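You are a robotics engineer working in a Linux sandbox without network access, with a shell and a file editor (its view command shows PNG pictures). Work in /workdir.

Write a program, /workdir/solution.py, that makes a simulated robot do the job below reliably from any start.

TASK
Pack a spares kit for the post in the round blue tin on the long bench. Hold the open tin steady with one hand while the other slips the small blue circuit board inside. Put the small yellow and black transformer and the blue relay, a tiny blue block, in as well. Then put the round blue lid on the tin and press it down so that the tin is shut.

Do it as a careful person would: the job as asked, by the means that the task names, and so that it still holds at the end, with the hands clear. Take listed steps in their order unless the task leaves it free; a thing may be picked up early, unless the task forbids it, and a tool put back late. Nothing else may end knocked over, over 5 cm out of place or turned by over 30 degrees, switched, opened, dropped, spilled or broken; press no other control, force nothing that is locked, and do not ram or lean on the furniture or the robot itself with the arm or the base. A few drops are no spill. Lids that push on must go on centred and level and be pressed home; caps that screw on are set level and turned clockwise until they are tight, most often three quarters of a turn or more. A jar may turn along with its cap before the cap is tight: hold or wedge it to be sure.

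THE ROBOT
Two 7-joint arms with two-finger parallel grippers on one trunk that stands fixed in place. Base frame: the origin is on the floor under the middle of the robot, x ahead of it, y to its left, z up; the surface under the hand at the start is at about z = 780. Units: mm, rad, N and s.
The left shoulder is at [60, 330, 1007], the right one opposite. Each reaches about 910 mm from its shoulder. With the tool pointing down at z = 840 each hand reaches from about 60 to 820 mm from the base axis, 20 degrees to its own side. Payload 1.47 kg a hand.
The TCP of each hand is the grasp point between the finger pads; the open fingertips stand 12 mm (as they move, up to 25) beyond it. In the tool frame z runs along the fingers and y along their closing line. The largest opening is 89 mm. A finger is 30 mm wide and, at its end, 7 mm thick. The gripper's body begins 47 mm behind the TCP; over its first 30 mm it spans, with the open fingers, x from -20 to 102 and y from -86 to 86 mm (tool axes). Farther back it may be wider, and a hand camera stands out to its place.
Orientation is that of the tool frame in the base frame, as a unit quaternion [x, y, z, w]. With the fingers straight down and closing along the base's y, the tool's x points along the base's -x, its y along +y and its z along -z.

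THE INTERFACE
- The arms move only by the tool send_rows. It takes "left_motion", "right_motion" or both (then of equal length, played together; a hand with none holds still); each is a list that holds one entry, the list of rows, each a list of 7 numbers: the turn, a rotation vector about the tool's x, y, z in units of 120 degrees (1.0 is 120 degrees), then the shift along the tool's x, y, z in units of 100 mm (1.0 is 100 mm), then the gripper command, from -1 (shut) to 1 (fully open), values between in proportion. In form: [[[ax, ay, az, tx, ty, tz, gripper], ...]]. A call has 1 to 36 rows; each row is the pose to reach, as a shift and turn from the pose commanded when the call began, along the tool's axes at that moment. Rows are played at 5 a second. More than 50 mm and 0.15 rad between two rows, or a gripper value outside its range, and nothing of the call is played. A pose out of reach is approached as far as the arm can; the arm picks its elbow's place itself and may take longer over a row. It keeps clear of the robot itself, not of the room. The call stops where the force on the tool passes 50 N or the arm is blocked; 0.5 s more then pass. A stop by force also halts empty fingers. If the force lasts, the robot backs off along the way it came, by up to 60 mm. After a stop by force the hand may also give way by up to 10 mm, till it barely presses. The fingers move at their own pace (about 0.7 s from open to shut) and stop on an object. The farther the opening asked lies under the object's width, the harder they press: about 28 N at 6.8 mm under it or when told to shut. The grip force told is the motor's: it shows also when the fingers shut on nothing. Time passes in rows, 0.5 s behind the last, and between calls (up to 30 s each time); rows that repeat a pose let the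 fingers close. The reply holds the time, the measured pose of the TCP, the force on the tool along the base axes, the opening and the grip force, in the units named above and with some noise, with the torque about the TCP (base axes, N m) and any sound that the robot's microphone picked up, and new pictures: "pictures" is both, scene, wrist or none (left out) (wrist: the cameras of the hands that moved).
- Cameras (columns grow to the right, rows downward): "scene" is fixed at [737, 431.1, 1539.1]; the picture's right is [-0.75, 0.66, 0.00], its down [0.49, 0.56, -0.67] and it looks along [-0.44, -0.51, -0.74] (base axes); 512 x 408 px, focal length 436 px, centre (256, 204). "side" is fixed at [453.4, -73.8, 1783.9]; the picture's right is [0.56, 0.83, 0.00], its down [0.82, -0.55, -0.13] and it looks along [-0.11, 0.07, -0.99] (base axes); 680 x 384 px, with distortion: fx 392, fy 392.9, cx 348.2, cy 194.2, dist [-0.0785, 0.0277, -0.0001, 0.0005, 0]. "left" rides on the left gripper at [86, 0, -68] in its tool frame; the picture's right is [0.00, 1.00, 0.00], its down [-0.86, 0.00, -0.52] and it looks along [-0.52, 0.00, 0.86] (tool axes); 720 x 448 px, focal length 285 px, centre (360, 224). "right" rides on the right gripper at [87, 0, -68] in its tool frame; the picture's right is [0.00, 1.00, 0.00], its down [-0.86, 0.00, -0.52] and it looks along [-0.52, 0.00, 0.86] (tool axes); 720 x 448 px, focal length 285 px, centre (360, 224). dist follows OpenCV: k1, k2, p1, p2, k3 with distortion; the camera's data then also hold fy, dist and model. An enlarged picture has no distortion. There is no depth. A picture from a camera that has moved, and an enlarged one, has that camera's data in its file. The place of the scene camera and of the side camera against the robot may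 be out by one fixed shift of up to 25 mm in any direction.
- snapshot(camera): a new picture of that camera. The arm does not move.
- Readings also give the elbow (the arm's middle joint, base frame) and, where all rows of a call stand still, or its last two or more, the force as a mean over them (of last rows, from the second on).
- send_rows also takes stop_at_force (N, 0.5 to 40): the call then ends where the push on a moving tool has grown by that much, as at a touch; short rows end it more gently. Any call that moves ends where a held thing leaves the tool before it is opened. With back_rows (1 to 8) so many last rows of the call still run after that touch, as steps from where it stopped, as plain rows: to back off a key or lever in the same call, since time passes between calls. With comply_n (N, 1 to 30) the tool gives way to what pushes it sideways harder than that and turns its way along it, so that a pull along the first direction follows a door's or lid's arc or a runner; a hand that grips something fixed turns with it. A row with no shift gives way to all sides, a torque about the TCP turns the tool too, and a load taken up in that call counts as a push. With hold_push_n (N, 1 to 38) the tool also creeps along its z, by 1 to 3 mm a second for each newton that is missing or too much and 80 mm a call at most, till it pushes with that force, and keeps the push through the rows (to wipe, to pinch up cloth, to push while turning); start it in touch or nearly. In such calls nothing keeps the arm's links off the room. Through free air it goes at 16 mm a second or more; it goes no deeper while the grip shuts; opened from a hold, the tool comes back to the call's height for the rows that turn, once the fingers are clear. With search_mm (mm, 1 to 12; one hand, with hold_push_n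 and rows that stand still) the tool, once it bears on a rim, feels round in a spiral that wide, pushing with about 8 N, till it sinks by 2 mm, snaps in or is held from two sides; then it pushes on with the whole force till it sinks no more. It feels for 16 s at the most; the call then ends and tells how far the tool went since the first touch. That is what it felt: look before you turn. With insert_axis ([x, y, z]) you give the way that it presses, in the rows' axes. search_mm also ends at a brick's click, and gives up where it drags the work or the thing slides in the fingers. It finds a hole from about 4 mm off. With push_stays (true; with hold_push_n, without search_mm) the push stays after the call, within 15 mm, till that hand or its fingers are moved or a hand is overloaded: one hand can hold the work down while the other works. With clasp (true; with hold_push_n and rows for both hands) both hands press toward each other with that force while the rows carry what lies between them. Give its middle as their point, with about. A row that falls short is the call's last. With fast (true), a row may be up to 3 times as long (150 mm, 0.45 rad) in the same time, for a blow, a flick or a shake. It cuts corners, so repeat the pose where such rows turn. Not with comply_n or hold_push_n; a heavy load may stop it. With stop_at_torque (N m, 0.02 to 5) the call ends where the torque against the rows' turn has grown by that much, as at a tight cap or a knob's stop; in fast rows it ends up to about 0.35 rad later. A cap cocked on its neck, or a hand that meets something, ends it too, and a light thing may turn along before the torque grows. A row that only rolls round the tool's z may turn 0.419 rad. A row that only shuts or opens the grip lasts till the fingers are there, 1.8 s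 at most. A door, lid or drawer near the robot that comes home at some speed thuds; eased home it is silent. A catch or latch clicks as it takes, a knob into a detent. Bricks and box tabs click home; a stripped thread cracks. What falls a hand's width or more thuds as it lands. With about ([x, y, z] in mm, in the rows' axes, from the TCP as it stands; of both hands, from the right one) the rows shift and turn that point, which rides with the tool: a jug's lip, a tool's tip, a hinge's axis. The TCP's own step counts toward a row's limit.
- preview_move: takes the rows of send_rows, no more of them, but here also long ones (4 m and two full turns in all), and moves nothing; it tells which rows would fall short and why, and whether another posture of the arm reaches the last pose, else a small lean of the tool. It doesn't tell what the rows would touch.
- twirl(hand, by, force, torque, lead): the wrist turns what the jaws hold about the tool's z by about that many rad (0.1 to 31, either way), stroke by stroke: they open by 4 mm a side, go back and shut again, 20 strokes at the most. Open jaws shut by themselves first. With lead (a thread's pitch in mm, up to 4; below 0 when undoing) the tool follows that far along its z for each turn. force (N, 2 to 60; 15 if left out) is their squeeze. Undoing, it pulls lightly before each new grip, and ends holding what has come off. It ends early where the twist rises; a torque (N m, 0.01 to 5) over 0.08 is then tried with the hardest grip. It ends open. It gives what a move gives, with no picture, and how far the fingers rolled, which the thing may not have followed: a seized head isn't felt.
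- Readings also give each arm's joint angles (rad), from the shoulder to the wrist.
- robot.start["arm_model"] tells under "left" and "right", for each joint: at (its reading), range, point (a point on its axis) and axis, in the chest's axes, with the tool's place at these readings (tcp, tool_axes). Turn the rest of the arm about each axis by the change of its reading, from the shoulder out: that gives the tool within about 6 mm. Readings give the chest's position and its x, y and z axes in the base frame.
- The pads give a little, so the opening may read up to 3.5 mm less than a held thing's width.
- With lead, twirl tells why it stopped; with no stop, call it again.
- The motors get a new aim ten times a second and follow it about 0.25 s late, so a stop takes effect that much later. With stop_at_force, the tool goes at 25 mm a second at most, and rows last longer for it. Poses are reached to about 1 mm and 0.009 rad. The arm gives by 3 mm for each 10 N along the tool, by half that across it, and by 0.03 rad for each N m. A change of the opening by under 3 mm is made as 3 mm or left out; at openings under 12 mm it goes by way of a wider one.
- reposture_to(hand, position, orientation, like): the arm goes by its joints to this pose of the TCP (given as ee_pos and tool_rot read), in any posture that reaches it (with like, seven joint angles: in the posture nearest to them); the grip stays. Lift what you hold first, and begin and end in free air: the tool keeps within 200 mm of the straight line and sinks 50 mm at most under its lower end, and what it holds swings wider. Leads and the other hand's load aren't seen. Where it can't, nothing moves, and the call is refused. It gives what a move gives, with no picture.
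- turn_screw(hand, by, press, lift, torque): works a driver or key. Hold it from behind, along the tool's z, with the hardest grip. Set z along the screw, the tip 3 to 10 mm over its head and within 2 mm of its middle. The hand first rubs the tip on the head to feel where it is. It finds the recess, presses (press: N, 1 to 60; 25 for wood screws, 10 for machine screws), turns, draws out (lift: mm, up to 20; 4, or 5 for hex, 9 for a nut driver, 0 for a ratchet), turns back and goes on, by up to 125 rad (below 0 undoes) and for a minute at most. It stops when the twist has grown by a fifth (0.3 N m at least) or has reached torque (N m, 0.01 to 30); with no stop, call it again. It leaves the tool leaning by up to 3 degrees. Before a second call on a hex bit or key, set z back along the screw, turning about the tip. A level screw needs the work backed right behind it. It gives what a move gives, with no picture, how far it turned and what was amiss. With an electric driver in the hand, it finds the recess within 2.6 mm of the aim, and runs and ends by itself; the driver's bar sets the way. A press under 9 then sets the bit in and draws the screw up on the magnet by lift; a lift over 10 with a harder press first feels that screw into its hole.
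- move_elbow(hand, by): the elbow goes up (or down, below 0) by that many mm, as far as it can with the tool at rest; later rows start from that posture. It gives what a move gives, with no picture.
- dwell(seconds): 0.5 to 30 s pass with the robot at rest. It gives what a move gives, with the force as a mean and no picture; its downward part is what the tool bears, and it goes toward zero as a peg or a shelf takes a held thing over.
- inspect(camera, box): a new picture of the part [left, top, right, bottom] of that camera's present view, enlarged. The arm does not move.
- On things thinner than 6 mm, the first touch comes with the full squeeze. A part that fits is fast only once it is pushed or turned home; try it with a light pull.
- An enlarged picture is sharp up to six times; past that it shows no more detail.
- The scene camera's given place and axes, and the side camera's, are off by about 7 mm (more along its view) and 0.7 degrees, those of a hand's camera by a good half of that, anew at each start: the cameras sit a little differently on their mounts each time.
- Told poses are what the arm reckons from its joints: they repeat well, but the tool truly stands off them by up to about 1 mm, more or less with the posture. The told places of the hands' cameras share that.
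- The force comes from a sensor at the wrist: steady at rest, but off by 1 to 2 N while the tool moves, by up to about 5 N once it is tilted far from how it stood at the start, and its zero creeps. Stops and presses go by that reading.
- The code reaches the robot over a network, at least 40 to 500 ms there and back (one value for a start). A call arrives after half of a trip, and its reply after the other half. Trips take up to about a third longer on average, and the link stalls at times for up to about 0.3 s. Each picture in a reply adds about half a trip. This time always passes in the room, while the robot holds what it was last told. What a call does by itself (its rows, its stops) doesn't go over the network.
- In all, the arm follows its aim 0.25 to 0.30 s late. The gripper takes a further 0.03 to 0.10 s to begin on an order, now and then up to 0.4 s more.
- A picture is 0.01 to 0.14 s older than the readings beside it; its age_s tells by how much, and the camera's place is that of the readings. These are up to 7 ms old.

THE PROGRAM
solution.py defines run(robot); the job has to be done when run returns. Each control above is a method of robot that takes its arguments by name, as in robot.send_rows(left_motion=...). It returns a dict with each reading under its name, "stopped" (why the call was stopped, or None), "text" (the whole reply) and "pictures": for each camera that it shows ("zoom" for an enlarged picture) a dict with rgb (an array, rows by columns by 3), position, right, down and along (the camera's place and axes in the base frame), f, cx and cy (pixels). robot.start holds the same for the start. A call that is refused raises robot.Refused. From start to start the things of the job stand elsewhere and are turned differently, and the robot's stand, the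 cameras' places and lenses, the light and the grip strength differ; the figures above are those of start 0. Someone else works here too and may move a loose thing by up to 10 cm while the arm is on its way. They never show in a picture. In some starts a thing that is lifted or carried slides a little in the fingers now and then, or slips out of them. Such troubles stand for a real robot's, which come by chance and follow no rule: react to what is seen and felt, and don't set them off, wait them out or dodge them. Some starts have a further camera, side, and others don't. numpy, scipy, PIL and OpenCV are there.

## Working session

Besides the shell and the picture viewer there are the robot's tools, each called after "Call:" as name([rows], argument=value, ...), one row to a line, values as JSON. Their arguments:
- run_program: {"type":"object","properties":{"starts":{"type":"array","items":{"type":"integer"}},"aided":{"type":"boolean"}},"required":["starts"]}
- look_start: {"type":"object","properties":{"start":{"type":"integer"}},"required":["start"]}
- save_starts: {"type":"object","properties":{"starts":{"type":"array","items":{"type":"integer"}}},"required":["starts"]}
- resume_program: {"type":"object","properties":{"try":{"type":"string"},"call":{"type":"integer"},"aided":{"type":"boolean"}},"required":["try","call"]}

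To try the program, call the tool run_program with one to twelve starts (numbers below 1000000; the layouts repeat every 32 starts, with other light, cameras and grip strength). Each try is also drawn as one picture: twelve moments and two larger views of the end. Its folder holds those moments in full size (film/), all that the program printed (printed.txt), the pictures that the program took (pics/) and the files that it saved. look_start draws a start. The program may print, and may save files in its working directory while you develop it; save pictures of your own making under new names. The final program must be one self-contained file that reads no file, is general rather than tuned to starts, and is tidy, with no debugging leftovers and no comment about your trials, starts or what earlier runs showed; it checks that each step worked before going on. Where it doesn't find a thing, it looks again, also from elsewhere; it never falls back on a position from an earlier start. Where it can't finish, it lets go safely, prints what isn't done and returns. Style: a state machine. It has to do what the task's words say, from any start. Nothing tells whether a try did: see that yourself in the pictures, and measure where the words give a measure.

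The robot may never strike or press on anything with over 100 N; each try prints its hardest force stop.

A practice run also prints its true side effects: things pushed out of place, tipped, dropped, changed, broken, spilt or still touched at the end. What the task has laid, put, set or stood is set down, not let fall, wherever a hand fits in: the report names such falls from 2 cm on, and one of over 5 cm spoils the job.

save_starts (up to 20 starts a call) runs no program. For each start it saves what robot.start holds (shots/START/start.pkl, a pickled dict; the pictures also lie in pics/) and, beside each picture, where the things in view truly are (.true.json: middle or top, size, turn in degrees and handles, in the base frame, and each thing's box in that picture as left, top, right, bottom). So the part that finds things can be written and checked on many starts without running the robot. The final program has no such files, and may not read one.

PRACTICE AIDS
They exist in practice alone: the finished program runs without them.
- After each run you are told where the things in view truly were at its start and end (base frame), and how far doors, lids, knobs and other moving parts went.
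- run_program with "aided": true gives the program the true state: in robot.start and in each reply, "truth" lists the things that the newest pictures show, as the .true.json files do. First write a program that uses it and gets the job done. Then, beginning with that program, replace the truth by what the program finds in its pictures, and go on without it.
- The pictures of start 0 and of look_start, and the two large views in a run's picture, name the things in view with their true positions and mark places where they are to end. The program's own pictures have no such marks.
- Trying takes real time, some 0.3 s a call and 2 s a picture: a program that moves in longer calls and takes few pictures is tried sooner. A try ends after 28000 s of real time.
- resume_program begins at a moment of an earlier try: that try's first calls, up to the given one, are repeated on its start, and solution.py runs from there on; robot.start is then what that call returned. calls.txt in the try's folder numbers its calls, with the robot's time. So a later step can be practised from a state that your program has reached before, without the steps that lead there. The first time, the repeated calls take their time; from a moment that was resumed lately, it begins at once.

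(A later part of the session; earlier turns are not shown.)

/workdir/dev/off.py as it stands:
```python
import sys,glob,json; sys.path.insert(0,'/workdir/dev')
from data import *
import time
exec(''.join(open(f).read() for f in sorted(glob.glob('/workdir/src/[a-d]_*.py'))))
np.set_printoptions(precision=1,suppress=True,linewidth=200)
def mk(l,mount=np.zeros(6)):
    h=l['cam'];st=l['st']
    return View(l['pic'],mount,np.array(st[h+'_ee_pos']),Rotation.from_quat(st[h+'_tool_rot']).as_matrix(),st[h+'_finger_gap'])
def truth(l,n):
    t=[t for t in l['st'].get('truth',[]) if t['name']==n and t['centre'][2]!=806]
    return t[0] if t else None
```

```bash
cd /workdir && cat src/c_parts.py src/d_plan.py
```

```text
def solid(x, y, z, bevel=0.0):
    """Corner points of a box with these ranges, its edges cut back by the bevel."""
    corners = box_corners((x, y, z))
    inward = np.sign(corners.mean(0) - corners) * bevel
    return np.concatenate([corners + inward * (1 - axis) for axis in np.eye(3)]) if bevel else corners


def drum(xy, radius, low, high):
    return np.concatenate([ring(xy, radius, low, 48), ring(xy, radius, high, 48)])


# Each part as convex solids about its middle, with whether a solid has the part's colour,
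# and the axis along which these solids lie behind one another.
BOARD_FITTINGS = [((-39, -5), (21, 28)), ((5, 39), (21, 28)), ((-46, -10), (0, 12)), ((0, 16), (-8, 8)),
                  ((-10, 20), (-26, -18)), ((28, 40), (-20, -8))]
PART_MODEL = {
    "board": ([(solid((-50, 50), (-30, 30), (-2, -1)), True)]
              + [(solid(x, y, (-1, 1)), False) for x, y in BOARD_FITTINGS], 2),
    "transformer": ([(solid((-16, 16), (-16.5, -2), (-9, 12), 3.5), True),
                     (solid((-21, 21), (-5.5, 5.5), (-12, 15)), False),
                     (solid((-16, 16), (2, 16.5), (-9, 12), 3.5), True)], 1),
    "relay": ([(solid((-14, 14), (-8, 8), (-10, 10)), True)], 2),
    "pot": ([(drum((0, 0), 37, -50, 50), True)], 2)}
UPRIGHT, ON_SIDE, ON_END, ON_BACK = np.eye(3), turn([np.pi / 2, 0, 0]), turn([0, np.pi / 2, 0]), turn([np.pi, 0, 0])
TOPPLED = {"board": (ON_BACK,), "transformer": (ON_SIDE, ON_END, ON_BACK), "relay": (ON_SIDE, ON_END)}


@dataclass
class Part:
    name: str
    xy: np.ndarray
    yaw: float
    base: float                 # height of what it lies on
    rest: np.ndarray            # which of its sides it lies on
    match: float = 0.0          # how well its outline fits the picture, up to 1
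    seen: float = 0.0           # the share of it that was in plain view

    @property
    def size(self):
        return np.abs(self.rest @ PART_SIZE[self.name])

    @property
    def centre(self):
        return at(self.xy, self.base + self.size[2] / 2)

    def corners(self, margin=0.0):
        half = self.size / 2 + margin
        return self.centre + box_corners(np.column_stack([-half, half])) @ turn([0, 0, self.yaw]).T

    def solids_from(self, eye):
        """Its solids in the base frame, the hindmost first."""
        axes = turn([0, 0, self.yaw]) @ self.rest
        solids, stack = PART_MODEL[self.name]
        level = (eye - self.centre) @ axes[:, stack]
        return [(self.centre + corners @ axes.T, coloured)
                for corners, coloured in sorted(solids, key=lambda s: -abs(s[0][:, stack].mean() - level))]


def paint(image, pixels, value):
    hull = cv2.convexHull(np.round(np.clip(pixels, -4000, 4000) * 16).astype(np.int32))
    cv2.fillConvexPoly(image, hull, value, cv2.LINE_8, 4)


def round_kernel(radius):
    return cv2.getStructuringElement(cv2.MORPH_ELLIPSE, (2 * radius + 1,) * 2)


def part_colour(view, name):
    """The part's colour as a picture, and by how much it has to stand out from its surroundings."""
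    return {"board": (view.vivid_blue, 0.04), "relay": (view.vivid_blue, 0.075)}.get(name, (view.yellow, 0.24))


def fit_part(view, known, part):
    """Slide and turn a part's outline over its colour near where `part` lies; `known` marks the pixels that count."""
    colour, contrast = part_colour(view, part.name)
    reach, z = np.hypot(*part.size[:2]) / 2, part.centre[2]
    step = max(0.7, reach / 45)
    rim, slack = round(4 / step), round(0.5 * reach / step)
    half = round((reach + part.size[2] * 0.7) / step) + rim
    cells, border = 2 * half + 1, slack + 6
    patch, plain = view.plan([colour, known], z, part.xy - step * (half + border), (cells + 2 * border,) * 2, step)
    plain = (plain > 0.99).astype(np.float32)
    if plain.sum() < 100:
        return part
    patch = cv2.morphologyEx(patch, cv2.MORPH_CLOSE, round_kernel(round(2.2 / step)))
    evidence = np.clip((patch - np.median(patch[plain > 0]) - contrast) * 2.5 / contrast, -1, 1) * plain

    def best_shift(trial, slack):
        inside = np.zeros((2 * cells, 2 * cells), np.uint8)
        for corners, coloured in trial.solids_from(view.position):
            flat = view.on_plane(view.project(corners), z) - trial.xy
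            paint(inside, (2 * (flat / step + half) + 0.5)[:, ::-1], 255 * coloured)
        inside = cv2.resize(inside, (cells, cells), interpolation=cv2.INTER_AREA).astype(np.float32) / 255
        around = cv2.dilate(inside, round_kernel(rim)) - inside
        inside, around = inside / max(inside.sum(), 1), around / max(around.sum(), 1)
        first = np.round((trial.xy - part.xy) / step).astype(int) + border - slack
        window = tuple(slice(start, start + cells + 2 * slack) for start in first)
        scores = cv2.matchTemplate(evidence[window], (inside - around) / 2, cv2.TM_CCORR)
        row, column = np.unravel_index(np.argmax(scores), scores.shape)
        return replace(trial, xy=trial.xy + step * (np.array([row, column]) - slack), match=float(scores[row, column]),
                       seen=float(np.sum(inside * plain[window][row:row + cells, column:column + cells])))

    best = part
    for turns, shift in ((np.arange(0, 360 if part.name == "board" else 180, 12), slack),
                         (np.arange(-8, 9, 4), 4), (np.arange(-3, 4, 1.5), 2)):
        best = max((best_shift(replace(best, yaw=best.yaw + angle), shift) for angle in np.radians(turns)),
                   key=lambda trial: trial.match)
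    return best


def colour_patches(view, mask, z, bridge):
    """Middles and areas of a mask's patches on a level plane, with gaps of `bridge` closed."""
    step = SEARCH_STEP / 2
    plan = view.plan([mask.astype(np.float32)], z, SEARCH_CORNER, [2 * cells for cells in SEARCH_SHAPE], step)[0]
    plan = cv2.morphologyEx((plan > 0.5).astype(np.uint8), cv2.MORPH_CLOSE, round_kernel(round(bridge / 2 / step)))
    _, _, stats, middles = cv2.connectedComponentsWithStats(plan)
    return np.array(SEARCH_CORNER) + step * middles[1:, ::-1], stats[1:, cv2.CC_STAT_AREA] * step ** 2


def find_part(view, name, known, base=BENCH, rests=(UPRIGHT,)):
    """The best match for a part lying at this height, among the patches of its colour and about its size."""
    colour, contrast = part_colour(view, name)
    length, width, height = PART_SIZE[name]
    middles, areas = colour_patches(view, (colour > max(contrast, 0.075)) & (known > 0), base + height / 2,
                                    {"board": 8, "transformer": 16}.get(name, 3))
    misfit = np.abs(np.log(areas / (length * width)))
    fits = [fit_part(view, known, Part(name, middles[index], 0.0, base, rest))
            for index in np.argsort(misfit)[:5] if misfit[index] < 1.6 for rest in rests]
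    return max(fits, key=lambda part: part.match, default=None)


# ------------------------------------------------------------------- planning

ROLL_LIMIT = np.radians(160)
HOLD_HEIGHT, HOLD_OPENING = RIM + 3.0, 30.0
WORK_MIDDLE = np.array([550.0, 0.0])
HOVER = RIM + 55.0              # an empty hand clears everything on the bench at this height


def reach_margin(side, position, angles):
    """How much farther the arm could stretch at this pose; below zero it is out of reach."""
    if abs(wrap(angles[0] - azimuth(side, position))) > ROLL_LIMIT:
        return -100.0
    down = tool_axes(*angles)[:, 2]
    wrist = position - 247.0 * down - SHOULDER[side]
    height = wrist @ down
    return 642.0 - float(np.hypot(height, np.linalg.norm(wrist - height * down) - 76.0))


def within_reach(side, position, angles):
    """The pose drawn in toward the shoulder as far as it takes to reach it."""
    position = np.array(position, float)
    for _ in range(4):
        position[:2] += heading(azimuth(side, position)) * min(reach_margin(side, position, angles) - 5.0, 0.0)
    return position


def underside(box, spacing=8.0):
    x, y = (np.linspace(low, high, int(np.ceil((high - low) / spacing)) + 1) for low, high in box[:2])
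    return np.array([[a, b, box[2][1]] for a in x for b in y])


@cache
def hand_points(gap):
    fingers, body = hand_boxes(gap)
    return np.concatenate([underside(box) for box in fingers] + [underside(box, 16.0) for box in body])


@dataclass
class Obstacle:
    """A rounded rectangle that stands up to `top`; a hollow one fills everything outside it."""
    xy: np.ndarray
    top: float
    radius: float = 0.0
    half: tuple = (0.0, 0.0)
    yaw: float = 0.0
    hollow: bool = False

    def clearance(self, points):
        """The room that these points keep coming straight down; height is surer and counts more."""
        beyond = np.abs((points[..., :2] - self.xy) @ turn([0, 0, self.yaw])[:2, :2]) - self.half
        distance = np.linalg.norm(np.maximum(beyond, 0), axis=-1) + np.minimum(beyond.max(-1), 0) - self.radius
        return np.maximum(-distance if self.hollow else distance, 2.5 * (points[..., 2] - self.top)).min(-1)


def part_obstacle(part):
    if part.name == "pot":
        return Obstacle(part.xy, part.base + part.size[2], part.size[0] / 2 + 4)
    pins = 5.0 if part.name == "relay" else 0.0
    return Obstacle(part.xy, part.base + part.size[2], 0.0, (part.size[0] / 2 + pins, part.size[1] / 2), part.yaw)


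def hand_obstacles(position, yaw, gap):
    fingers, body = hand_boxes(gap)
    return [Obstacle((position + tool_axes(yaw) @ np.mean(box, 1))[:2], position[2] - box[2][0], 0.0,
                     tuple(np.ptp(box[:2], axis=1) / 2), yaw) for box in fingers + body]


def clearance(points, obstacles):
    return np.min([obstacle.clearance(points) for obstacle in obstacles] + [np.full(points.shape[:-2], 99.0)], 0)


@dataclass
class Grasp:
    side: str
    position: np.ndarray
    angles: np.ndarray
    opening: float
    width: float
    load: np.ndarray            # points of the held thing's underside, in the tool frame
    score: float = 0.0
    room: float = 0.0           # least clearance of the open hand on its way down
    awkward: bool = False       # too far off centre or too tilted to set the part in the tin

    @property
    def hang(self):
        """How far the load hangs below the TCP."""
        return float(-(self.load @ tool_axes(*self.angles)[2]).min())

    @property
    def reach_gain(self):
        """How much farther down the fingertips reach once they have closed on the thing."""
        return tip_length(self.width) - tip_length(self.opening)

    def resembles(self, other):
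        return (self.side == other.side and np.linalg.norm(self.position - other.position) < 6
                and np.abs(wrap(self.angles - other.angles)).max() < 0.15)

    def points(self, gap):
        return np.concatenate([hand_points(gap), self.load])


def plan_grasp(side, part, obstacles, failed=()):
    """The way of taking a part that leaves the hand most room and hasn't failed; None if it is out of reach."""
    thin = part.name == "board"                                 # its edge is taken right down on the bench
    lifts = [0.0] if thin else [0.4 * part.size[2], 0.2 * part.size[2]]
    overhang = 7.0 if part.name == "transformer" else 0.0       # lets it go nearer to the tin's wall
    bottom = part.centre + underside([(-half, half) for half in part.size / 2 * [1, 1, -1]]) @ turn([0, 0, part.yaw]).T
    options = []
    for quarter, pitch, slide in product(range(4), np.radians([0, 12, 24]), range(-35, 36, 7)):
        length, width = part.size[quarter % 2], part.size[1 - quarter % 2]
        if width > OPEN - 15 or abs(slide) > 0.36 * length:
            continue
        angles = np.array([part.yaw + quarter * np.pi / 2, pitch, 0.0])
        axes = tool_axes(*angles)
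        for lift, spare in product(lifts, (20, 14, 9)):
            tips = at(part.xy + slide * heading(angles[0]), part.base + max(lift, 15 * np.sin(pitch) + 2 * (not thin)))
            position = tips - tip_length(width) * axes[:, 2]
            if reach_margin(side, at(position, HOVER), angles) < 0:
                continue
            grasp = Grasp(side, position, angles, width + spare, width, (bottom - position) @ axes,
                          awkward=pitch > 0 or abs(slide) > 10)
            lowest = position - thin * grasp.reach_gain * UP
            grasp.room = float(clearance(lowest + hand_points(grasp.opening) @ axes.T, obstacles))
            grasp.score = (min(grasp.room, 12.0) / 2 + min(grasp.room, spare / 2) - 0.1 * abs(abs(slide) - overhang)
                           - 10 * pitch - 5 * grasp.awkward - 4 * (width > length) - 0.5 * (lift != lifts[0])
                           - 0.5 * abs(wrap(angles[0] - azimuth(side, position)))
                           - 4 * sum(map(grasp.resembles, failed)))
            options.append(grasp)
    return max(options, key=lambda grasp: grasp.score, default=None)


def plan_shift(grasp, obstacles):
    """Tool position for setting an awkwardly held part down in the open, nearer to the robot's middle."""
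    shifts = np.array([at(distance * heading(angle), 0) for distance in (30, 60, 90, 120)
                       for angle in np.radians(np.arange(0, 360, 20))])
    positions = grasp.position + shifts
    room = clearance(positions[:, None] + grasp.points(grasp.opening) @ tool_axes(*grasp.angles).T, obstacles)
    upright = [azimuth(grasp.side, grasp.position), 0.0, 0.0]
    reach = np.array([reach_margin(grasp.side, at(position, HOVER), upright) for position in positions])
    astray = np.linalg.norm(positions[:, :2] - WORK_MIDDLE, axis=1)
    return positions[np.argmax(np.minimum(room, 35.0) + np.minimum(reach, 25.0) - 0.1 * astray)]


def plan_hold(side, tin, obstacles, keep_from):
    """Where on the rim a hand pinches the tin's wall: on its own side and away from `keep_from`."""
    between = heading(azimuth(side, tin)) - heading(azimuth(OTHER[side], tin))
    own_side = np.arctan2(-between[1], -between[0])
    best = None
    for swing, camera in product(np.radians(np.arange(-60, 61, 6)), (np.pi / 2, -np.pi / 2)):
        position = at(tin + WALL_RADIUS * heading(own_side + swing), HOLD_HEIGHT)
        angles = np.array([own_side + swing + camera, 0.0, 0.0])
        points = position + hand_points(HOLD_OPENING) @ tool_axes(*angles).T
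        apart = np.linalg.norm(points[:, :2] - keep_from, axis=1).min()
        score = min(clearance(points, obstacles), 15.0) + 0.1 * min(apart, 190.0) - 6 * abs(swing)
        if reach_margin(side, at(position, HOVER), angles) > 0 and (best is None or score > best.score):
            best = Grasp(side, position, angles, HOLD_OPENING, 5.0, np.zeros((1, 3)), score)
    return best


def plan_setting(grasp, tin, obstacles):
    """Tool pose for setting a held part on the tin's floor, off the middle so as to leave room."""
    obstacles = obstacles + [Obstacle(tin, RIM, TIN_INNER, hollow=True)]
    points = grasp.points(grasp.width + RELEASE)
    shifts = np.array([[x, y, 0.0] for x in range(-56, 57, 4) for y in (-8, -4, 0, 4, 8)])
    middle = at(tin, TIN_FLOOR + grasp.hang)
    best = (-np.inf, None, None)
    for swing in np.radians(np.arange(-150, 151, 10)):
        angles = np.array([azimuth(grasp.side, tin) + swing, 0.0, 0.0])
        axes = tool_axes(*angles)
        positions = middle + shifts @ axes.T
        room = clearance(positions[:, None] + points @ axes.T, obstacles)
        outward = np.linalg.norm(shifts[:, :2] + grasp.load[:, :2].mean(0), axis=1)
        scores = np.minimum(room, 8.0) + 0.05 * np.minimum(room, 20.0) + 0.05 * outward - 0.2 * abs(swing)
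        for index in np.argsort(-scores)[:8]:
            if scores[index] > best[0] and reach_margin(grasp.side, positions[index] + 150 * UP, angles) > 0:
                best = (scores[index], positions[index], angles)
    return best[1:]
```

```bash
cd /workdir && cat src/e_arm.py dev/hook.py
```

```text
# --------------------------------------------------------------------- motion

class Setback(Exception):
    """A step didn't work; the message says how."""


class Arm:
    """One arm with its hand and camera.  A pose is a position followed by the angles of `tool_axes`."""

    def __init__(self, robot, side):
        self.robot, self.side = robot, side
        self.mount = np.zeros(6)
        self.held = None                # the grasp with which it carries something
        self.snapped = False            # whether the lid was last heard to snap on rather than pop off
        self._read(robot.start)
        self.aim = np.append(self.position, self.angles)    # the commanded pose, from which rows count
        self.opening = self.gap

    def _read(self, reply):
        self.position = np.array(reply[f"{self.side}_ee_pos"], float)
        self.axes = Rotation.from_quat(reply[f"{self.side}_tool_rot"]).as_matrix()
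        self.force = np.array(reply[f"{self.side}_force"], float)
        self.gap = float(reply[f"{self.side}_finger_gap"])
        self.angles = tool_angles(self.axes)
        wrist = azimuth(self.side, self.position) + SIDE[self.side] * reply[f"{self.side}_joint angles"][6]
        self.angles[0] = wrist + wrap(self.angles[0] - wrist)
        for sound in re.findall(r"snap|pop", str(reply.get("heard", ""))):
            self.snapped = sound == "snap"
        return reply

    def look(self):
        picture = self.robot.snapshot(camera=self.side)["pictures"][self.side]
        return View(picture, self.mount, self.position, self.axes, self.gap)

    def rest(self):
        """Stand still for a moment; returns the upward force on the tool."""
        self._read(self.robot.dwell(seconds=0.5))
        return self.force[2]

    def play(self, poses, touch=None, loaded=False):
        """Run through poses.  Returns whether a force of `touch` ended that early.

        The commanded pose is not told, so it is reckoned along, and drawn toward
        the measured one unless the arm is `loaded` and gives.
        """
        for first in range(0, len(poses), 20):
            batch, frame = poses[first:first + 20], tool_axes(*self.aim[3:])
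            rows = [[*Rotation.from_matrix(frame.T @ tool_axes(*pose[3:])).as_rotvec() / np.radians(120),
                     *(pose[:3] - self.aim[:3]) @ frame / 100, np.clip(2 * self.opening / OPEN - 1, -1, 1)]
                    for pose in batch]
            request = {f"{self.side}_motion": [np.array(rows).tolist()], **({"stop_at_force": touch} if touch else {})}
            stopped = self._read(self.robot.send_rows(**request))["stopped"]
            miss = np.append(self.position - batch[-1][:3], wrap(self.angles - batch[-1][3:]))
            kept = 0.0 if stopped else 1.0 if loaded else 0.7 * (np.linalg.norm(miss[:3]) < 2.5)
            self.aim = np.append(self.position, self.angles) - kept * miss
            if self.held and self.gap < self.held.width / 2:
                raise Setback("it slipped out of the fingers")
            if stopped and "left the tool" in stopped:
                return self.move(poses[-1][:3], poses[-1][3:], 10.0, touch)
            if stopped and touch:
                return True
            if stopped:
                raise Setback(f"the {self.side} arm was stopped: {stopped}")
        return False

    def move(self, position, angles=None, pace=40.0, touch=None):
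        """Go in a straight line, `pace` mm a row.  Returns whether a touch ended the move."""
        goal = np.append(position, self.aim[3:] if angles is None else angles)
        if angles is not None:
            ahead = azimuth(self.side, position)
            goal[3] = ahead + wrap(goal[3] - ahead)
        way = goal - self.aim
        count = int(max(np.linalg.norm(way[:3]) / pace, np.abs(way[3:]).sum() / 0.13)) + 1
        touched = self.play(np.linspace(self.aim, goal, count + 1)[1:], touch)
        if not touched and np.linalg.norm(position - self.position) > 12:
            raise Setback(f"the {self.side} arm fell short")
        return touched

    def nudge(self, up):
        """Move the commanded pose up or down while the hand may be bearing on something."""
        self.play(np.linspace(self.aim, self.aim + [0, 0, up, 0, 0, 0], int(abs(up) / 2) + 2)[1:], loaded=True)

    def rise(self, height):
        if self.aim[2] < height - 3:
            self.move(at(self.aim, height), pace=20.0)

    def travel(self, position, angles, opening=None):
        """Go to a pose above the things on the bench, first rising clear of them."""
        self.rise(self.safe_height)
        if opening is not None:
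            self.opening = opening
        self.move(position, angles, 30.0 if self.held else 40.0)
        if np.linalg.norm(position - self.position) > 2.5:
            self.move(position, angles)

    @property
    def safe_height(self):
        return HOVER + (self.held.hang - 15.0 if self.held else 0.0)

    def lower(self, position, angles, touch=4.0):
        """Come straight down, ready to stop at a touch.  Returns whether there was one."""
        return self.move(position, angles, 5.0, touch)

    def feel_down(self, expected, angles, touch=3.0):
        """Come down gently on what should be met at the expected position; returns how much higher it was."""
        if not self.lower(expected + 8 * UP, angles):
            self.move(expected - 7 * UP, angles, 1.2, touch)
        return self.position[2] - expected[2]

    def set_fingers(self, opening):
        self.opening = opening
        self.play([self.aim] * 3, loaded=True)

    def let_go(self):
        self.held = None
        self.set_fingers(min(self.gap + RELEASE, OPEN))

    def park(self):
        place = np.array([260.0, 500.0 * SIDE[self.side], 1080.0])
        if np.linalg.norm(place - self.position) > 10:
            self.travel(place, [0.0, 0.0, 0.0], OPEN)


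# ======== dev hook
import pickle as _pk, time as _tm, traceback as _tb
np.set_printoptions(precision=1,suppress=True,linewidth=220)
class _Proxy:
    def __init__(s,r): s._r=r; s.log=[]; s.T={}; s.f=open('dbg.txt','w'); s.state=''; s.job=None; s.n=0; s.st=dict(r.start); s._t(r.start)
    def _t(s,r):
        for t in r.get('truth') or []:
            if t['centre'][2]!=806 or t['centre'][1]>-450: s.T[t['name']]=t
    def say(s,*a): print(*a,file=s.f,flush=True)
    def __getattr__(s,k):
        a=getattr(s._r,k)
        if k in('start','Refused'): return a
        def call(**kw):
            r0=a(**kw); s._t(r0); s.n+=1; s.st.pop('heard',0); s.st.pop('stopped',0); s.st.update(r0); r=s.st
            hs=[h for h in SIDE if h+'_motion' in kw or kw.get('camera')==h] or [s.job.grasp.side if s.job.grasp else 'left']
            h=hs[0]; ang=np.degrees(tool_angles(Rotation.from_quat(r[h+'_tool_rot']).as_matrix()))
            s.say(f"{s.n:3d} {r['clock']:.1f} {k[:5]} {h[0]} n{len(kw.get(h+'_motion',[[]])[0])} f{kw.get('stop_at_force')} p{np.array(r[h+'_ee_pos'])} a{ang} F{np.array(r[h+'_force'])} g{r[h+'_finger_gap']}",r.get('heard',''),r.get('stopped') or '')
            if k=='snapshot':
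                s.log.append(dict(tag=s.state,n=s.n,cam=h,pic=r['pictures'][h],mount=s.job.arms[h].mount.copy(),st={k:v for k,v in r.items() if k not in('pictures','arm_model')}))
                if r.get('truth'): s.say('      truth',[(t['name'][:7],t['centre'],t['yaw'],t['tilt']) for t in r['truth'] if t['name'] in('timing board','transformer','relay','biscuit tin','lid') and t['centre'][1]>-450])
            return r0
        return call
def run(robot):
    p=_Proxy(robot); job=p.job=Job(p); g=globals()
    def wrapstate(name):
        f=getattr(job,name)
        def w(*a,**k):
            p.state=name; p.say('==',name,job.task)
            try: return f(*a,**k)
            except Setback as e: p.say('!! SETBACK',e); raise
        w.__name__=name; setattr(job,name,w)
    for n in 'start choose calibrate plan_board hold_tin plan_part pick_part shift_part place_part check_part pick_lid fit_lid press_lid check_lid recover finish'.split():
        if hasattr(job,n): wrapstate(n)
    def short(x):
        if isinstance(x,Part): return f"{x.name} {x.xy} yaw{np.degrees(x.yaw)%360:.0f} m{x.match:.2f} s{x.seen:.2f} size{x.size}"
        if isinstance(x,Circle): return f"{x.xy} r{x.radius:.1f} s{x.support:.2f}"
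        if isinstance(x,Grasp): return f"{x.side} {x.position} {np.degrees(x.angles)} op{x.opening} w{x.width} sc{x.score:.1f} room{x.room:.1f} awk{x.awkward}"
        if isinstance(x,tuple): return ' '.join(short(y) for y in x)
        if isinstance(x,np.ndarray): return np.array2string(x,precision=3 if np.abs(x).max()<=1 else 1)
        return str(x)
    def trace(name):
        f=g[name]
        def w(*a,**k):
            r=f(*a,**k)
            if r is not None: p.say('      ',name,short(r))
            return r
        g[name]=w
    for n in 'find_tin find_held_tin find_lid find_part trace_lid solve_mount plan_grasp plan_hold plan_setting plan_shift'.split(): trace(n)
    try: job.run()
    except Exception: _tb.print_exc(); p.say(_tb.format_exc())
    _pk.dump(p.log,open('log.pkl','wb'))
```

```bash
cd /workdir && cat src/f_job.py
```

```text
# -------------------------------------------------------------- state machine

PACKING_ORDER = ("board", "transformer", "relay")
GOOD_MATCH = {"board": 0.41, "transformer": 0.53, "relay": 0.56, "pot": 0.55}
# Places to look from (x, y to the arm's own side, z) and the camera's side in degrees.
OUTLOOKS = [((420, 150, 1120), 180), ((580, 100, 1080), 0), ((480, 280, 1060), -90), ((600, 220, 1000), 90),
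            ((330, 60, 1080), 0), ((560, 0, 1000), -100)]
LOOK_HEIGHT = RIM + 105.0       # from here a camera sees the tin's whole rim and floor
HOOK_TILT, HOOK_LEAD, HOOK_DEPTH, HOOK_PULL = np.radians(6), 7.0, 6.0, 5.0
FIRM_PRESS, HARDEST_PRESS = 15.0, 45.0
MOST_SETBACKS = 5


class Job:
    """Each state is a method that does one step, checks it and returns the next state."""

    def __init__(self, robot):
        self.robot = robot
        self.arms = {side: Arm(robot, side) for side in SIDE}
        self.calibrated = set()
        self.tin = self.lid = None      # their middles
        self.lid_foot = BENCH
        self.loose = {}                 # parts on the bench and the pot, by name
        self.packed = {}                # parts in the tin, placed relative to its middle
        self.tumbled = set()            # parts that may lie on another side
        self.failed = []                # grasps that didn't work
        self.task = None                # name of what is being moved
        self.grasp = self.hold = None
        self.shut = False
        self.setbacks = 0

    def run(self):
        state = self.start
        while state:
            try:
                state = state()
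            except (Setback, self.robot.Refused) as trouble:
                self.setbacks += 1
                print(f"{state.__name__} ({self.task}): {trouble}")
                if state == self.finish and self.setbacks > MOST_SETBACKS + 2:
                    break
                state = self.recover if self.setbacks <= MOST_SETBACKS else self.finish
        self.report()

    def report(self):
        undone = [f"the {name} is not in the tin" for name in PACKING_ORDER if name not in self.packed]
        undone += [] if self.shut else ["the tin is not shut"]
        print("Not done: " + "; ".join(undone) + "." if undone else "The kit is packed and the tin is shut.")

    # ---- what is known about the bench

    @property
    def due(self):
        return next((name for name in PACKING_ORDER if name not in self.packed), "lid")

    def rests(self, name):
        return (UPRIGHT,) + (TOPPLED[name] if name in self.tumbled else ())

    def bench_pixels(self, view):
        known = view.clear.copy()
        if self.tin is not None:
            paint(known, view.project(drum(self.tin, TIN_RADIUS + 3, BENCH, RIM + 2)), 0.0)
        if self.lid is not None:
            paint(known, view.project(drum(self.lid, LID_RADIUS + 3, self.lid_foot, self.lid_foot + 16)), 0.0)
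        return known

    def observe(self, view):
        """Bring up to date whatever a view shows; returns the names of what was seen."""
        seen = set()
        tin, lid = None if self.hold else find_tin(view), find_lid(view)
        if tin:
            self.tin = tin.xy
            seen.add("tin")
        if lid:
            self.lid = lid.xy
            seen.add("lid")
        known = self.bench_pixels(view)
        for name in ("pot",) + tuple(name for name in PACKING_ORDER if name not in self.packed):
            old, new = self.loose.get(name), find_part(view, name, known, BENCH, self.rests(name))
            if new and new.match > GOOD_MATCH[name]:
                gone = old and np.all(view.sample(known, view.project(old.corners())) > 0.5)
                if not old or gone or new.match > old.match or np.linalg.norm(new.xy - old.xy) < 25:
                    self.loose[name] = new
                    seen.add(name)
                paint(known, view.project(new.corners(1.0)), 0.0)
        return seen

    def search(self, *names):
        """Look from one place after another until these things have been seen."""
        missing = set(names)
        for (place, yaw), side in product(OUTLOOKS, SIDE):
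            arm = self.arms[side]
            self.make_room(arm)
            ahead = azimuth(side, [place[0], place[1] * SIDE[side]])
            angles = [ahead + np.clip(wrap(np.radians(yaw) * SIDE[side] - ahead), -ROLL_LIMIT, ROLL_LIMIT) * 0.99, 0, 0]
            arm.travel(within_reach(side, np.multiply(place, [1, SIDE[side], 1]), angles), angles, OPEN)
            missing -= self.observe(arm.look())
            if not missing:
                return
            self.tumbled |= missing & set(PACKING_ORDER)
        raise Setback("could not find the " + " and the ".join(sorted(missing)))

    def obstacles(self, without=None):
        things = [part_obstacle(part) for name, part in self.loose.items() if name != without]
        if without != "tin":
            things.append(Obstacle(self.tin, RIM, TIN_RADIUS))
        if without != "lid" and self.lid is not None:
            things += [Obstacle(self.lid, self.lid_foot + LID_TOP, LID_RADIUS),
                       Obstacle(self.lid, self.lid_foot + KNOB_TOP, KNOB_WIDTH / 2)]
        return things

    def holder_obstacles(self):
        return hand_obstacles(self.hold.position, self.hold.angles[0], self.hold.width) if self.hold else []

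    def make_room(self, arm):
        """Park the other hand, unless it is holding the tin."""
        if not self.hold:
            self.arms[OTHER[arm.side]].park()

    def look_at_tin(self, arm, swing=0.0, height=LOOK_HEIGHT):
        """Look into the tin from above, following it if it has been moved.  Returns the view and the rim."""
        for attempt in range(3):
            angles = [azimuth(arm.side, self.tin) + (swing if attempt < 2 else swing / 2 + 1.0), 0.0, 0.0]
            arm.travel(within_reach(arm.side, at(self.tin, height + 40 * (attempt == 2)), angles), angles)
            view = arm.look()
            rim = find_tin(view)
            if rim:
                moved, self.tin = np.linalg.norm(rim.xy - self.tin), rim.xy
                if moved < 30 or attempt == 2:
                    return view, rim
        self.tin = None
        raise Setback("the tin is not where it was")

    def contents(self, view, names, carried=None):
        """Which of these parts the view shows inside the tin."""
        known = np.zeros_like(view.clear)
        paint(known, view.project(ring(self.tin, TIN_INNER, RIM)), 1.0)
        known *= view.clear
        if carried is not None:
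            paint(known, view.project(carried), 0.0)
        found = {}
        for name in names:
            part = find_part(view, name, known, TIN_FLOOR, (UPRIGHT,) + TOPPLED[name])
            if part and part.match > 0.8 * GOOD_MATCH[name] and np.linalg.norm(part.xy - self.tin) < TIN_INNER:
                found[name] = replace(part, xy=part.xy - self.tin)
                paint(known, view.project(part.corners()), 0.0)
        return found

    # ---- getting ready

    def start(self):
        for arm in self.arms.values():
            self.observe(arm.look())
        return self.choose

    def choose(self):
        """Go on with the first thing that isn't done."""
        if self.tin is None:
            self.search("tin")
        if len(self.calibrated) < 2:
            return self.calibrate
        self.task = self.due
        if self.task == "lid":
            return self.pick_lid
        if self.task not in self.loose:
            self.search(self.task)
        return self.plan_part

    def calibrate(self):
        """Find how a camera sits on its mount from views of the rim, and test that on one more."""
        arm = self.arms[next(side for side in SIDE if side not in self.calibrated)]
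        self.task = f"{arm.side} camera"
        self.make_room(arm)
        arm.opening = OPEN
        sense = np.sign(wrap(arm.angles[0] - azimuth(arm.side, arm.position))) or 1.0
        views, rims = zip(*[self.look_at_tin(arm, sense * np.radians(swing), RIM + height)
                            for swing, height in ((110, 135), (0, 135), (-110, 135), (-55, 65))])
        mount, middle, scatter = solve_mount(views, rims)
        if scatter > 0.7:
            raise Setback("the views of the tin disagree")
        arm.mount = mount
        if np.linalg.norm(self.look_at_tin(arm)[1].xy - middle) > 2.5:
            raise Setback("the tin moved while it was measured")
        self.calibrated.add(arm.side)
        arm.travel(within_reach(arm.side, [540, 120 * SIDE[arm.side], 1080], [0, 0, 0]), [0, 0, 0])
        self.observe(arm.look())
        return self.choose

    # ---- the parts

    def best_grasp(self, name):
        """Which hand takes a part and how, with room for the other to hold the tin if it is the board."""
        part, options = self.loose[name], []
        for side in SIDE:
            obstacles = self.obstacles(name)
            merit = 0.3 * min(reach_margin(side, at(self.tin, HOVER + 20), [azimuth(side, self.tin), 0, 0]), 0.0)
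            if name == "board":
                hold = plan_hold(OTHER[side], self.tin, self.obstacles("tin"), part.xy)
                if not hold:
                    continue
                obstacles += hand_obstacles(hold.position, hold.angles[0], hold.width)
                line = np.linspace(SHOULDER[side][:2], part.xy, 40)
                merit += 0.05 * min(np.linalg.norm(line - hold.position[:2], axis=1).min(), 220.0)
            grasp = plan_grasp(side, part, obstacles, self.failed)
            if grasp:
                options.append((merit + grasp.score + 0.003 * reach_margin(side, grasp.position, grasp.angles), grasp))
        return max(options, key=lambda option: option[0])[1] if options else None

    def plan_part(self):
        """Choose the grasp; where another part hems this one in, that one is moved aside first."""
        self.grasp = self.best_grasp(self.task)
        if not self.grasp:
            del self.loose[self.task]
            raise Setback("it is out of reach")
        if self.grasp.room < 2.0:
            for name in set(self.loose) & set(PACKING_ORDER) - {self.task}:
                near = part_obstacle(self.loose[name]).clearance(self.loose[self.task].corners()) < 40
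                grasp = near and self.best_grasp(name)
                if grasp and grasp.room > self.grasp.room + 1.0:
                    self.task, self.grasp = name, grasp
                    break
        return self.hold_tin if self.task == "board" and not self.grasp.awkward else self.pick_part

    def hold_tin(self):
        """Pinch the tin's wall with the free hand, and see where that has drawn the tin."""
        arm = self.arms[OTHER[self.grasp.side]]
        self.make_room(arm)
        self.observe(self.look_at_tin(arm)[0])
        hold = plan_hold(arm.side, self.tin, self.obstacles("tin"), self.loose["board"].xy)
        if not hold:
            raise Setback("the tin is out of reach")
        arm.travel(at(hold.position, HOVER), hold.angles, hold.opening)
        if arm.lower(hold.position, hold.angles):
            raise Setback("a finger met something above the rim")
        arm.set_fingers(0.0)
        self.hold = hold
        self.check_hold()
        return self.pick_part

    def check_hold(self):
        holder = self.arms[self.hold.side]
        holder.rest()
        if not 1.0 < holder.gap < 9.0:
            raise Setback("the tin's wall is not between the fingers")
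        middle = find_held_tin(holder.look(), self.tin)
        if middle is None:
            raise Setback("the tin is not held where it should be")
        self.tin = middle

    def pick_part(self):
        """Look from above the part, come down round it, look again, and close if it still lies there."""
        arm, name = self.arms[self.grasp.side], self.task
        self.make_room(arm)
        for _ in range(5):
            before = self.grasp
            arm.travel(at(before.position, HOVER), before.angles, OPEN)
            if name not in self.observe(arm.look()):
                del self.loose[name]
                raise Setback("it is not where it was seen")
            part = self.loose[name]
            grasp = plan_grasp(arm.side, part, self.obstacles(name) + self.holder_obstacles(), self.failed)
            if not grasp:
                raise Setback("it is out of this hand's reach")
            self.grasp = grasp
            if np.linalg.norm(grasp.position - before.position) > 20:
                continue
            blocked = self.reach_round(arm, grasp, name == "board")
            self.observe(arm.look())
            if np.linalg.norm(self.loose[name].xy - part.xy) < 6:
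                self.close_on(arm, grasp, blocked)
                del self.loose[name]
                ready = name == self.due and not grasp.awkward and (self.hold or name != "board")
                return self.place_part if ready else self.shift_part
        raise Setback("it keeps showing somewhere else")

    @staticmethod
    def reach_round(arm, grasp, thin=False):
        """Come down to a grasp; for a thin edge, feel for the bench.  Returns whether something was in the way."""
        arm.travel(at(grasp.position, HOVER), grasp.angles, grasp.opening)
        if not thin:
            return arm.lower(grasp.position, grasp.angles) and arm.position[2] > grasp.position[2] + 3
        higher = arm.feel_down(grasp.position - grasp.reach_gain * UP, grasp.angles)
        arm.nudge(grasp.reach_gain - 0.5)
        return higher > 4

    def close_on(self, arm, grasp, blocked):
        if not blocked:
            arm.set_fingers(max(grasp.width - 11, 0.0))
        if blocked or not grasp.width - 6 < arm.gap < grasp.width + 7:
            self.failed.append(grasp)
            arm.set_fingers(grasp.opening)
            raise Setback("a finger met something on the way down" if blocked else "the fingers did not close on it")
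        arm.held, arm.opening = grasp, 0.0

    def shift_part(self):
        """Set the part down in the open, where it is easy to take."""
        arm = self.arms[self.grasp.side]
        self.grasp.position = plan_shift(self.grasp, self.obstacles() + self.holder_obstacles())
        self.put_back(arm)
        self.observe(arm.look())
        self.release_tin()
        return self.choose

    def place_part(self):
        arm, grasp = self.arms[self.grasp.side], self.grasp
        arm.rise(arm.safe_height)
        if self.hold:
            self.check_hold()
        else:
            view, _ = self.look_at_tin(arm)
            carried = arm.position + np.concatenate([grasp.load * 1.2, grasp.load * [1.3, 1.3, -0.3]]) @ arm.axes.T
            self.packed.update(self.contents(view, list(self.packed), carried))
        inside = [part_obstacle(replace(part, xy=part.xy + self.tin)) for part in self.packed.values()]
        position, angles = plan_setting(grasp, self.tin, inside + self.holder_obstacles())
        if position is None:
            raise Setback("the tin is out of this hand's reach")
        above = at(position, arm.safe_height)
        if self.hold:
            away = at(0.8 * (self.tin - self.hold.position[:2]), 0)
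            arm.travel(within_reach(arm.side, above + away, angles), angles)
        arm.travel(above, angles)
        if arm.feel_down(position, angles) > 18:
            raise Setback("it met something above the tin's floor")
        arm.let_go()
        arm.rise(HOVER + 10)
        if self.hold:
            arm.move(within_reach(arm.side, arm.position + away, angles))
            self.release_tin()
        return self.check_part

    def release_tin(self):
        if self.hold:
            holder, self.hold = self.arms[self.hold.side], None
            holder.set_fingers(HOLD_OPENING)
            holder.park()

    def check_part(self):
        arm = self.arms[self.grasp.side]
        arm.opening = OPEN
        for swing in (0.0, 1.6, -1.6):
            view, _ = self.look_at_tin(arm, swing)
            self.packed.update(self.contents(view, [*self.packed, self.task]))
            if self.task in self.packed:
                return self.choose
        raise Setback("it does not show in the tin")

    # ---- the lid

    def pick_lid(self):
        if self.lid is None:
            self.search("lid")

        def least_reach(side):
            return min(reach_margin(side, at(xy, HOVER + 30), [azimuth(side, xy), 0, 0]) for xy in (self.lid, self.tin))

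        arm = self.arms[max(SIDE, key=least_reach)]
        self.make_room(arm)
        arm.opening = OPEN
        self.look_at_tin(arm)
        for _ in range(3):
            angles = np.array([azimuth(arm.side, self.tin), 0.0, 0.0])
            arm.travel(within_reach(arm.side, at(self.lid, HOVER + 20), angles), angles)
            lid, before = find_lid(arm.look()), self.lid
            self.lid = lid and lid.xy
            if not lid:
                raise Setback("it is not where it was seen")
            if np.linalg.norm(lid.xy - before) < 25:
                break
        position = at(self.lid, self.lid_foot + LID_TOP + 3.0 + tip_length(KNOB_WIDTH))
        load = (ring(self.lid, LID_RADIUS, self.lid_foot, 24) - position) @ tool_axes(*angles)
        self.grasp = Grasp(arm.side, position, angles, 50.0, KNOB_WIDTH, load)
        self.close_on(arm, self.grasp, self.reach_round(arm, self.grasp))
        self.lid = None
        return self.fit_lid

    def lid_in_hand(self, arm):
        """The middle of the held lid's lower edge and its axis, in the tool frame."""
        middle = arm.held.load.mean(0)
        traced = trace_lid(arm.look(), arm.position + arm.axes @ middle, True)
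        if not traced or traced[2] < 0.15:
            return middle, np.array([0.0, 0.0, -1.0])
        return (traced[0] - arm.position) @ arm.axes, traced[1] @ arm.axes

    def fit_lid(self):
        """Hook the tilted lid's low edge over the wall, draw it against the wall, level it and lower it."""
        arm, angles = self.arms[self.grasp.side], self.grasp.angles
        arm.travel(at(self.tin, arm.safe_height), angles)
        middle, axis = self.lid_in_hand(arm)
        level = Rotation.align_vectors([UP], [tool_axes(*angles) @ axis])[0].as_matrix() @ tool_axes(*angles)
        low_side = at(heading(angles[0] - np.pi / 2), 0)

        def pose(lead, height, tilt):
            tilted = turn(np.cross(UP, low_side) * tilt)
            low_point = at(self.tin, RIM + height) + (lead + LID_RADIUS) * low_side
            return np.append(low_point - tilted @ (LID_RADIUS * low_side + level @ middle), tool_angles(tilted @ level))

        def sweep(start, end, count):
            return [pose(*values) for values in np.linspace(start, end, count + 1)[1:]]

        poised, dipped = (HOOK_LEAD, 14.0, HOOK_TILT), (HOOK_LEAD, -HOOK_DEPTH, HOOK_TILT)
        hooked, levelled = (-HOOK_PULL, -HOOK_DEPTH, HOOK_TILT), (-HOOK_PULL, -HOOK_DEPTH, 0.0)
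        eased = (1.5 - HOOK_PULL, -HOOK_DEPTH - 2, 0.0)
        seated = pose(eased[0], LID_SEAT - RIM, 0.0)
        touched = (arm.lower(*np.split(pose(*poised), 2)) or arm.play(sweep(poised, dipped, 8), 4.0)
                   or arm.play(sweep(dipped, hooked, 6), 10.0)
                   or arm.play(sweep(hooked, levelled, 7) + [pose(*eased)], 10.0))
        if not touched:
            arm.move(seated[:3] - 5 * UP, seated[3:], 1.0, 4.0)
        if abs(arm.position[2] - seated[2]) > 4:
            raise Setback("it did not go over the rim")
        self.lid, self.lid_foot = (arm.position + arm.axes @ middle)[:2], LID_SEAT
        self.tin = self.lid
        arm.held = None
        arm.set_fingers(45.0)
        return self.press_lid

    def press_lid(self):
        """Press on the knob with shut fingertips, harder and harder until the lid snaps home."""
        arm, angles = self.arms[self.grasp.side], self.grasp.angles
        knob = at(self.lid, LID_SEAT + KNOB_TOP + tip_length(0.0))
        arm.rise(knob[2] + 14)
        arm.set_fingers(0.0)
        unloaded = arm.rest()
        if abs(arm.feel_down(knob, angles)) > 5:
            raise Setback("the knob is not at the height of a seated lid")
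        touch = arm.aim[2]
        for _ in range(12):
            missing = (FIRM_PRESS if arm.snapped else HARDEST_PRESS) - (arm.rest() - unloaded)
            if missing < 1.5:
                break
            arm.nudge(-0.3 * min(missing, 12.0))
        arm.nudge(touch + 5 - arm.aim[2])
        return self.check_lid

    def check_lid(self):
        arm = self.arms[self.grasp.side]
        arm.travel(at(self.lid, LOOK_HEIGHT + 30), self.grasp.angles, OPEN)
        traced = trace_lid(arm.look(), at(self.lid, LID_SEAT), True)
        if not arm.snapped:
            raise Setback("it did not snap home")
        self.shut = True
        return self.finish

    # ---- setbacks and the end

    def put_back(self, arm):
        """Set down on the bench what a hand carries, where it was taken from."""
        grasp = arm.held
        arm.travel(at(grasp.position, arm.safe_height), grasp.angles)
        arm.feel_down(grasp.position, grasp.angles)
        arm.let_go()
        arm.rise(HOVER)

    def free_hands(self):
        for arm in self.arms.values():
            if self.hold and arm.side == self.hold.side:
                continue
            if arm.held and arm.gap > arm.held.width / 2:
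                self.put_back(arm)
            arm.held = None
            arm.park()
        self.release_tin()

    def recover(self):
        """Let go of everything and see afresh where things are."""
        self.free_hands()
        self.search("tin")
        if self.task in PACKING_ORDER and self.task not in self.packed:
            self.tumbled.add(self.task)
            arm = self.arms["right" if self.tin[1] < 0 else "left"]
            self.make_room(arm)
            view, _ = self.look_at_tin(arm)
            self.packed.update(self.contents(view, [*self.packed, self.task]))
        return self.choose

    def finish(self):
        self.free_hands()
        return None


def run(robot):
    Job(robot).run()
```

```bash
cd /workdir && ls dev runs | head -150 && cat dev/x5.py && cat dev/t9.py && cat dev/lg.py && cat dev/data.py
```

```text
dev:
base.py
data.py
e1.py
e2.py
e3.py
e4.py
e5.py
e6.py
e7.py
e8.py
handgrid.py
hook.py
lg.py
mounts.pkl
off.py
src_v1
t1.py
t2.py
t3.pkl
t3.py
t3r.py
t4.py
t5.py
t6.pkl
t6.py
t7.py
t8.py
t9.py
tags.py
v1.py
v2.py
v3.py
x1.py
x2.py
x3.py
x4.py
x5.py

runs:
003_start0
004_start0
005_start0
006_start0
007_start0
008_start0
009_start1
009_start10
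009_start13
009_start2
009_start23
009_start24
009_start28
009_start29
009_start3
009_start6
009_start7
009_start8
010_start2
011_start0
011_start1
011_start2
012_start0
012_start1
012_start2
013_start1
014_start1
015_start1
016_start1
016_start3
016_start4
016_start5
016_start6
016_start7
017_start10
017_start11
017_start12
017_start13
017_start14
017_start15
017_start16
017_start17
017_start18
017_start19
017_start8
017_start9
018_start11
019_start1

np.set_printoptions(precision=2,suppress=True,linewidth=220)
def run(robot):
    a=Arm(robot,'left'); b=Arm(robot,'right'); b.move(np.array([260,-500,1080.]),[0,0,0]); last={}
    orig=a._read
    def rd(r): last.update(r); return orig(r)
    a._read=rd
    def show(t):
        e=np.array(last['left_elbow'])-SHOULDER['left']; lat=e[:2]@heading(azimuth('left',a.position)+np.pi/2)
        print(t,'t%.0f'%last['clock'],a.position.round(),'lat%.0f'%lat,np.array(last['left_joint angles'])[[0,1,2,4]])
    def rep(p,yaw):
        p=np.array(p,float); az=azimuth('left',p); r=np.linalg.norm(p[:2]-SHOULDER['left'][:2]); j2=(r-460)/350; j4=2.0-1.3*j2
        like=[-az,j2,0,j4,0,np.pi-j2-j4,wrap(yaw-az)]
        a._read(robot.reposture_to(hand='left',position=p.tolist(),orientation=Rotation.from_matrix(tool_axes(yaw)).as_quat().tolist(),like=[float(x) for x in like]))
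        a.aim=np.append(a.position,a.angles); show('rep')
    def polar(p,yaw):
        def pol(q,y): d=q[:2]-SHOULDER['left'][:2]; az=np.arctan2(d[1],d[0]); return np.array([np.linalg.norm(d),az,q[2],y-az])
        A,B=pol(a.aim,a.aim[3]),pol(np.array(p,float),yaw); B[3]=wrap(B[3]); n=int(max(abs(B[0]-A[0])/30,abs(B[1]-A[1])/0.06,abs(B[3]+B[1]-A[3]-A[1])/0.12,abs(B[2]-A[2])/25))+1
        a.play([np.array([*(SHOULDER['left'][:2]+r*heading(az)),z,az+w,0,0]) for r,az,z,w in np.linspace(A,B,n+1)[1:]]); show('pol')
    P=(270,330,1080)
    for mode in (rep,polar,lambda p,y:(a.move(np.array(p,float),[y,0,0]),show('lin'))):
        rep(P,0)
        for p,y in (((550,130,920),-1.5),((400,-100,930),-2.4),((640,100,920),1.6),((400,200,940),-1.0),(P,0),((550,130,920),0.5)):
            mode(p,y)
    a._read(robot.move_elbow(hand='left',by=300)); show('elbow')
from off import *
import sys
run=sys.argv[1]
for s in map(int,sys.argv[2:]):
    L=load(s,run); out=[]
    for l in L:
        h=l['cam']; st=l['st']; p=np.array(st[h+'_ee_pos']); e=np.array(st[h+'_elbow'])-SHOULDER[h]
        az=azimuth(h,p); lat=SIDE[h]*(e[:2]@heading(az+np.pi/2))
        out.append(f"{h[0]}{lat:.0f}/{e[2]:.0f}")
    print(s,' '.join(out))
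import sys,re
# lg.py run start pattern before after
f=f'/workdir/runs/{sys.argv[1]}_start{sys.argv[2]}/dbg.txt'; L=open(f).read().split('\n')
pat=sys.argv[3]; b,a=int(sys.argv[4]),int(sys.argv[5]); k=int(sys.argv[6]) if len(sys.argv)>6 else None
def c(l):
    l=re.sub(r'stopped in row (\d+) \(\w+ hand\): the force on the tool changed.*',r'TOUCH\1',l)
    l=l.replace('send_ ','').replace('fNone ','').replace('.0,',',').replace('.0]',']').replace("'",'').replace('      truth','  T')
    l=re.sub(r' +',' ',l); l=re.sub(r'size\[.*','',l); return l[:190]
hits=[i for i,l in enumerate(L) if re.search(pat,l)]
if k is not None: hits=hits[k:k+1] if k>=0 else hits[k:][:1]
for i in hits:
    print('-----',sys.argv[2]); print('\n'.join(c(l) for l in L[max(0,i-b):i+a+1]))
import pickle,glob,numpy as np,cv2
def load(s,run='009'): return pickle.load(open(f'/workdir/runs/{run}_start{s}/log.pkl','rb'))
S=[1,2,3,6,7,8,10,13,23,24,28,29]
def sheet(ims,n=3,w=600,name='/workdir/v/a.png'):
    ims=[cv2.resize(i,(w,int(w*i.shape[0]/i.shape[1])),interpolation=cv2.INTER_AREA) for i in ims]
    H=max(i.shape[0] for i in ims); ims=[np.pad(i,((0,H-i.shape[0]),(0,0),(0,0))) for i in ims]
    while len(ims)%n: ims.append(ims[0]*0)
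    cv2.imwrite(name,np.vstack([np.hstack(ims[i:i+n]) for i in range(0,len(ims),n)])[:,:,::-1])
def label(im,t): return cv2.putText(np.ascontiguousarray(im).copy(),t,(5,20),0,.7,(255,0,0),2)
```

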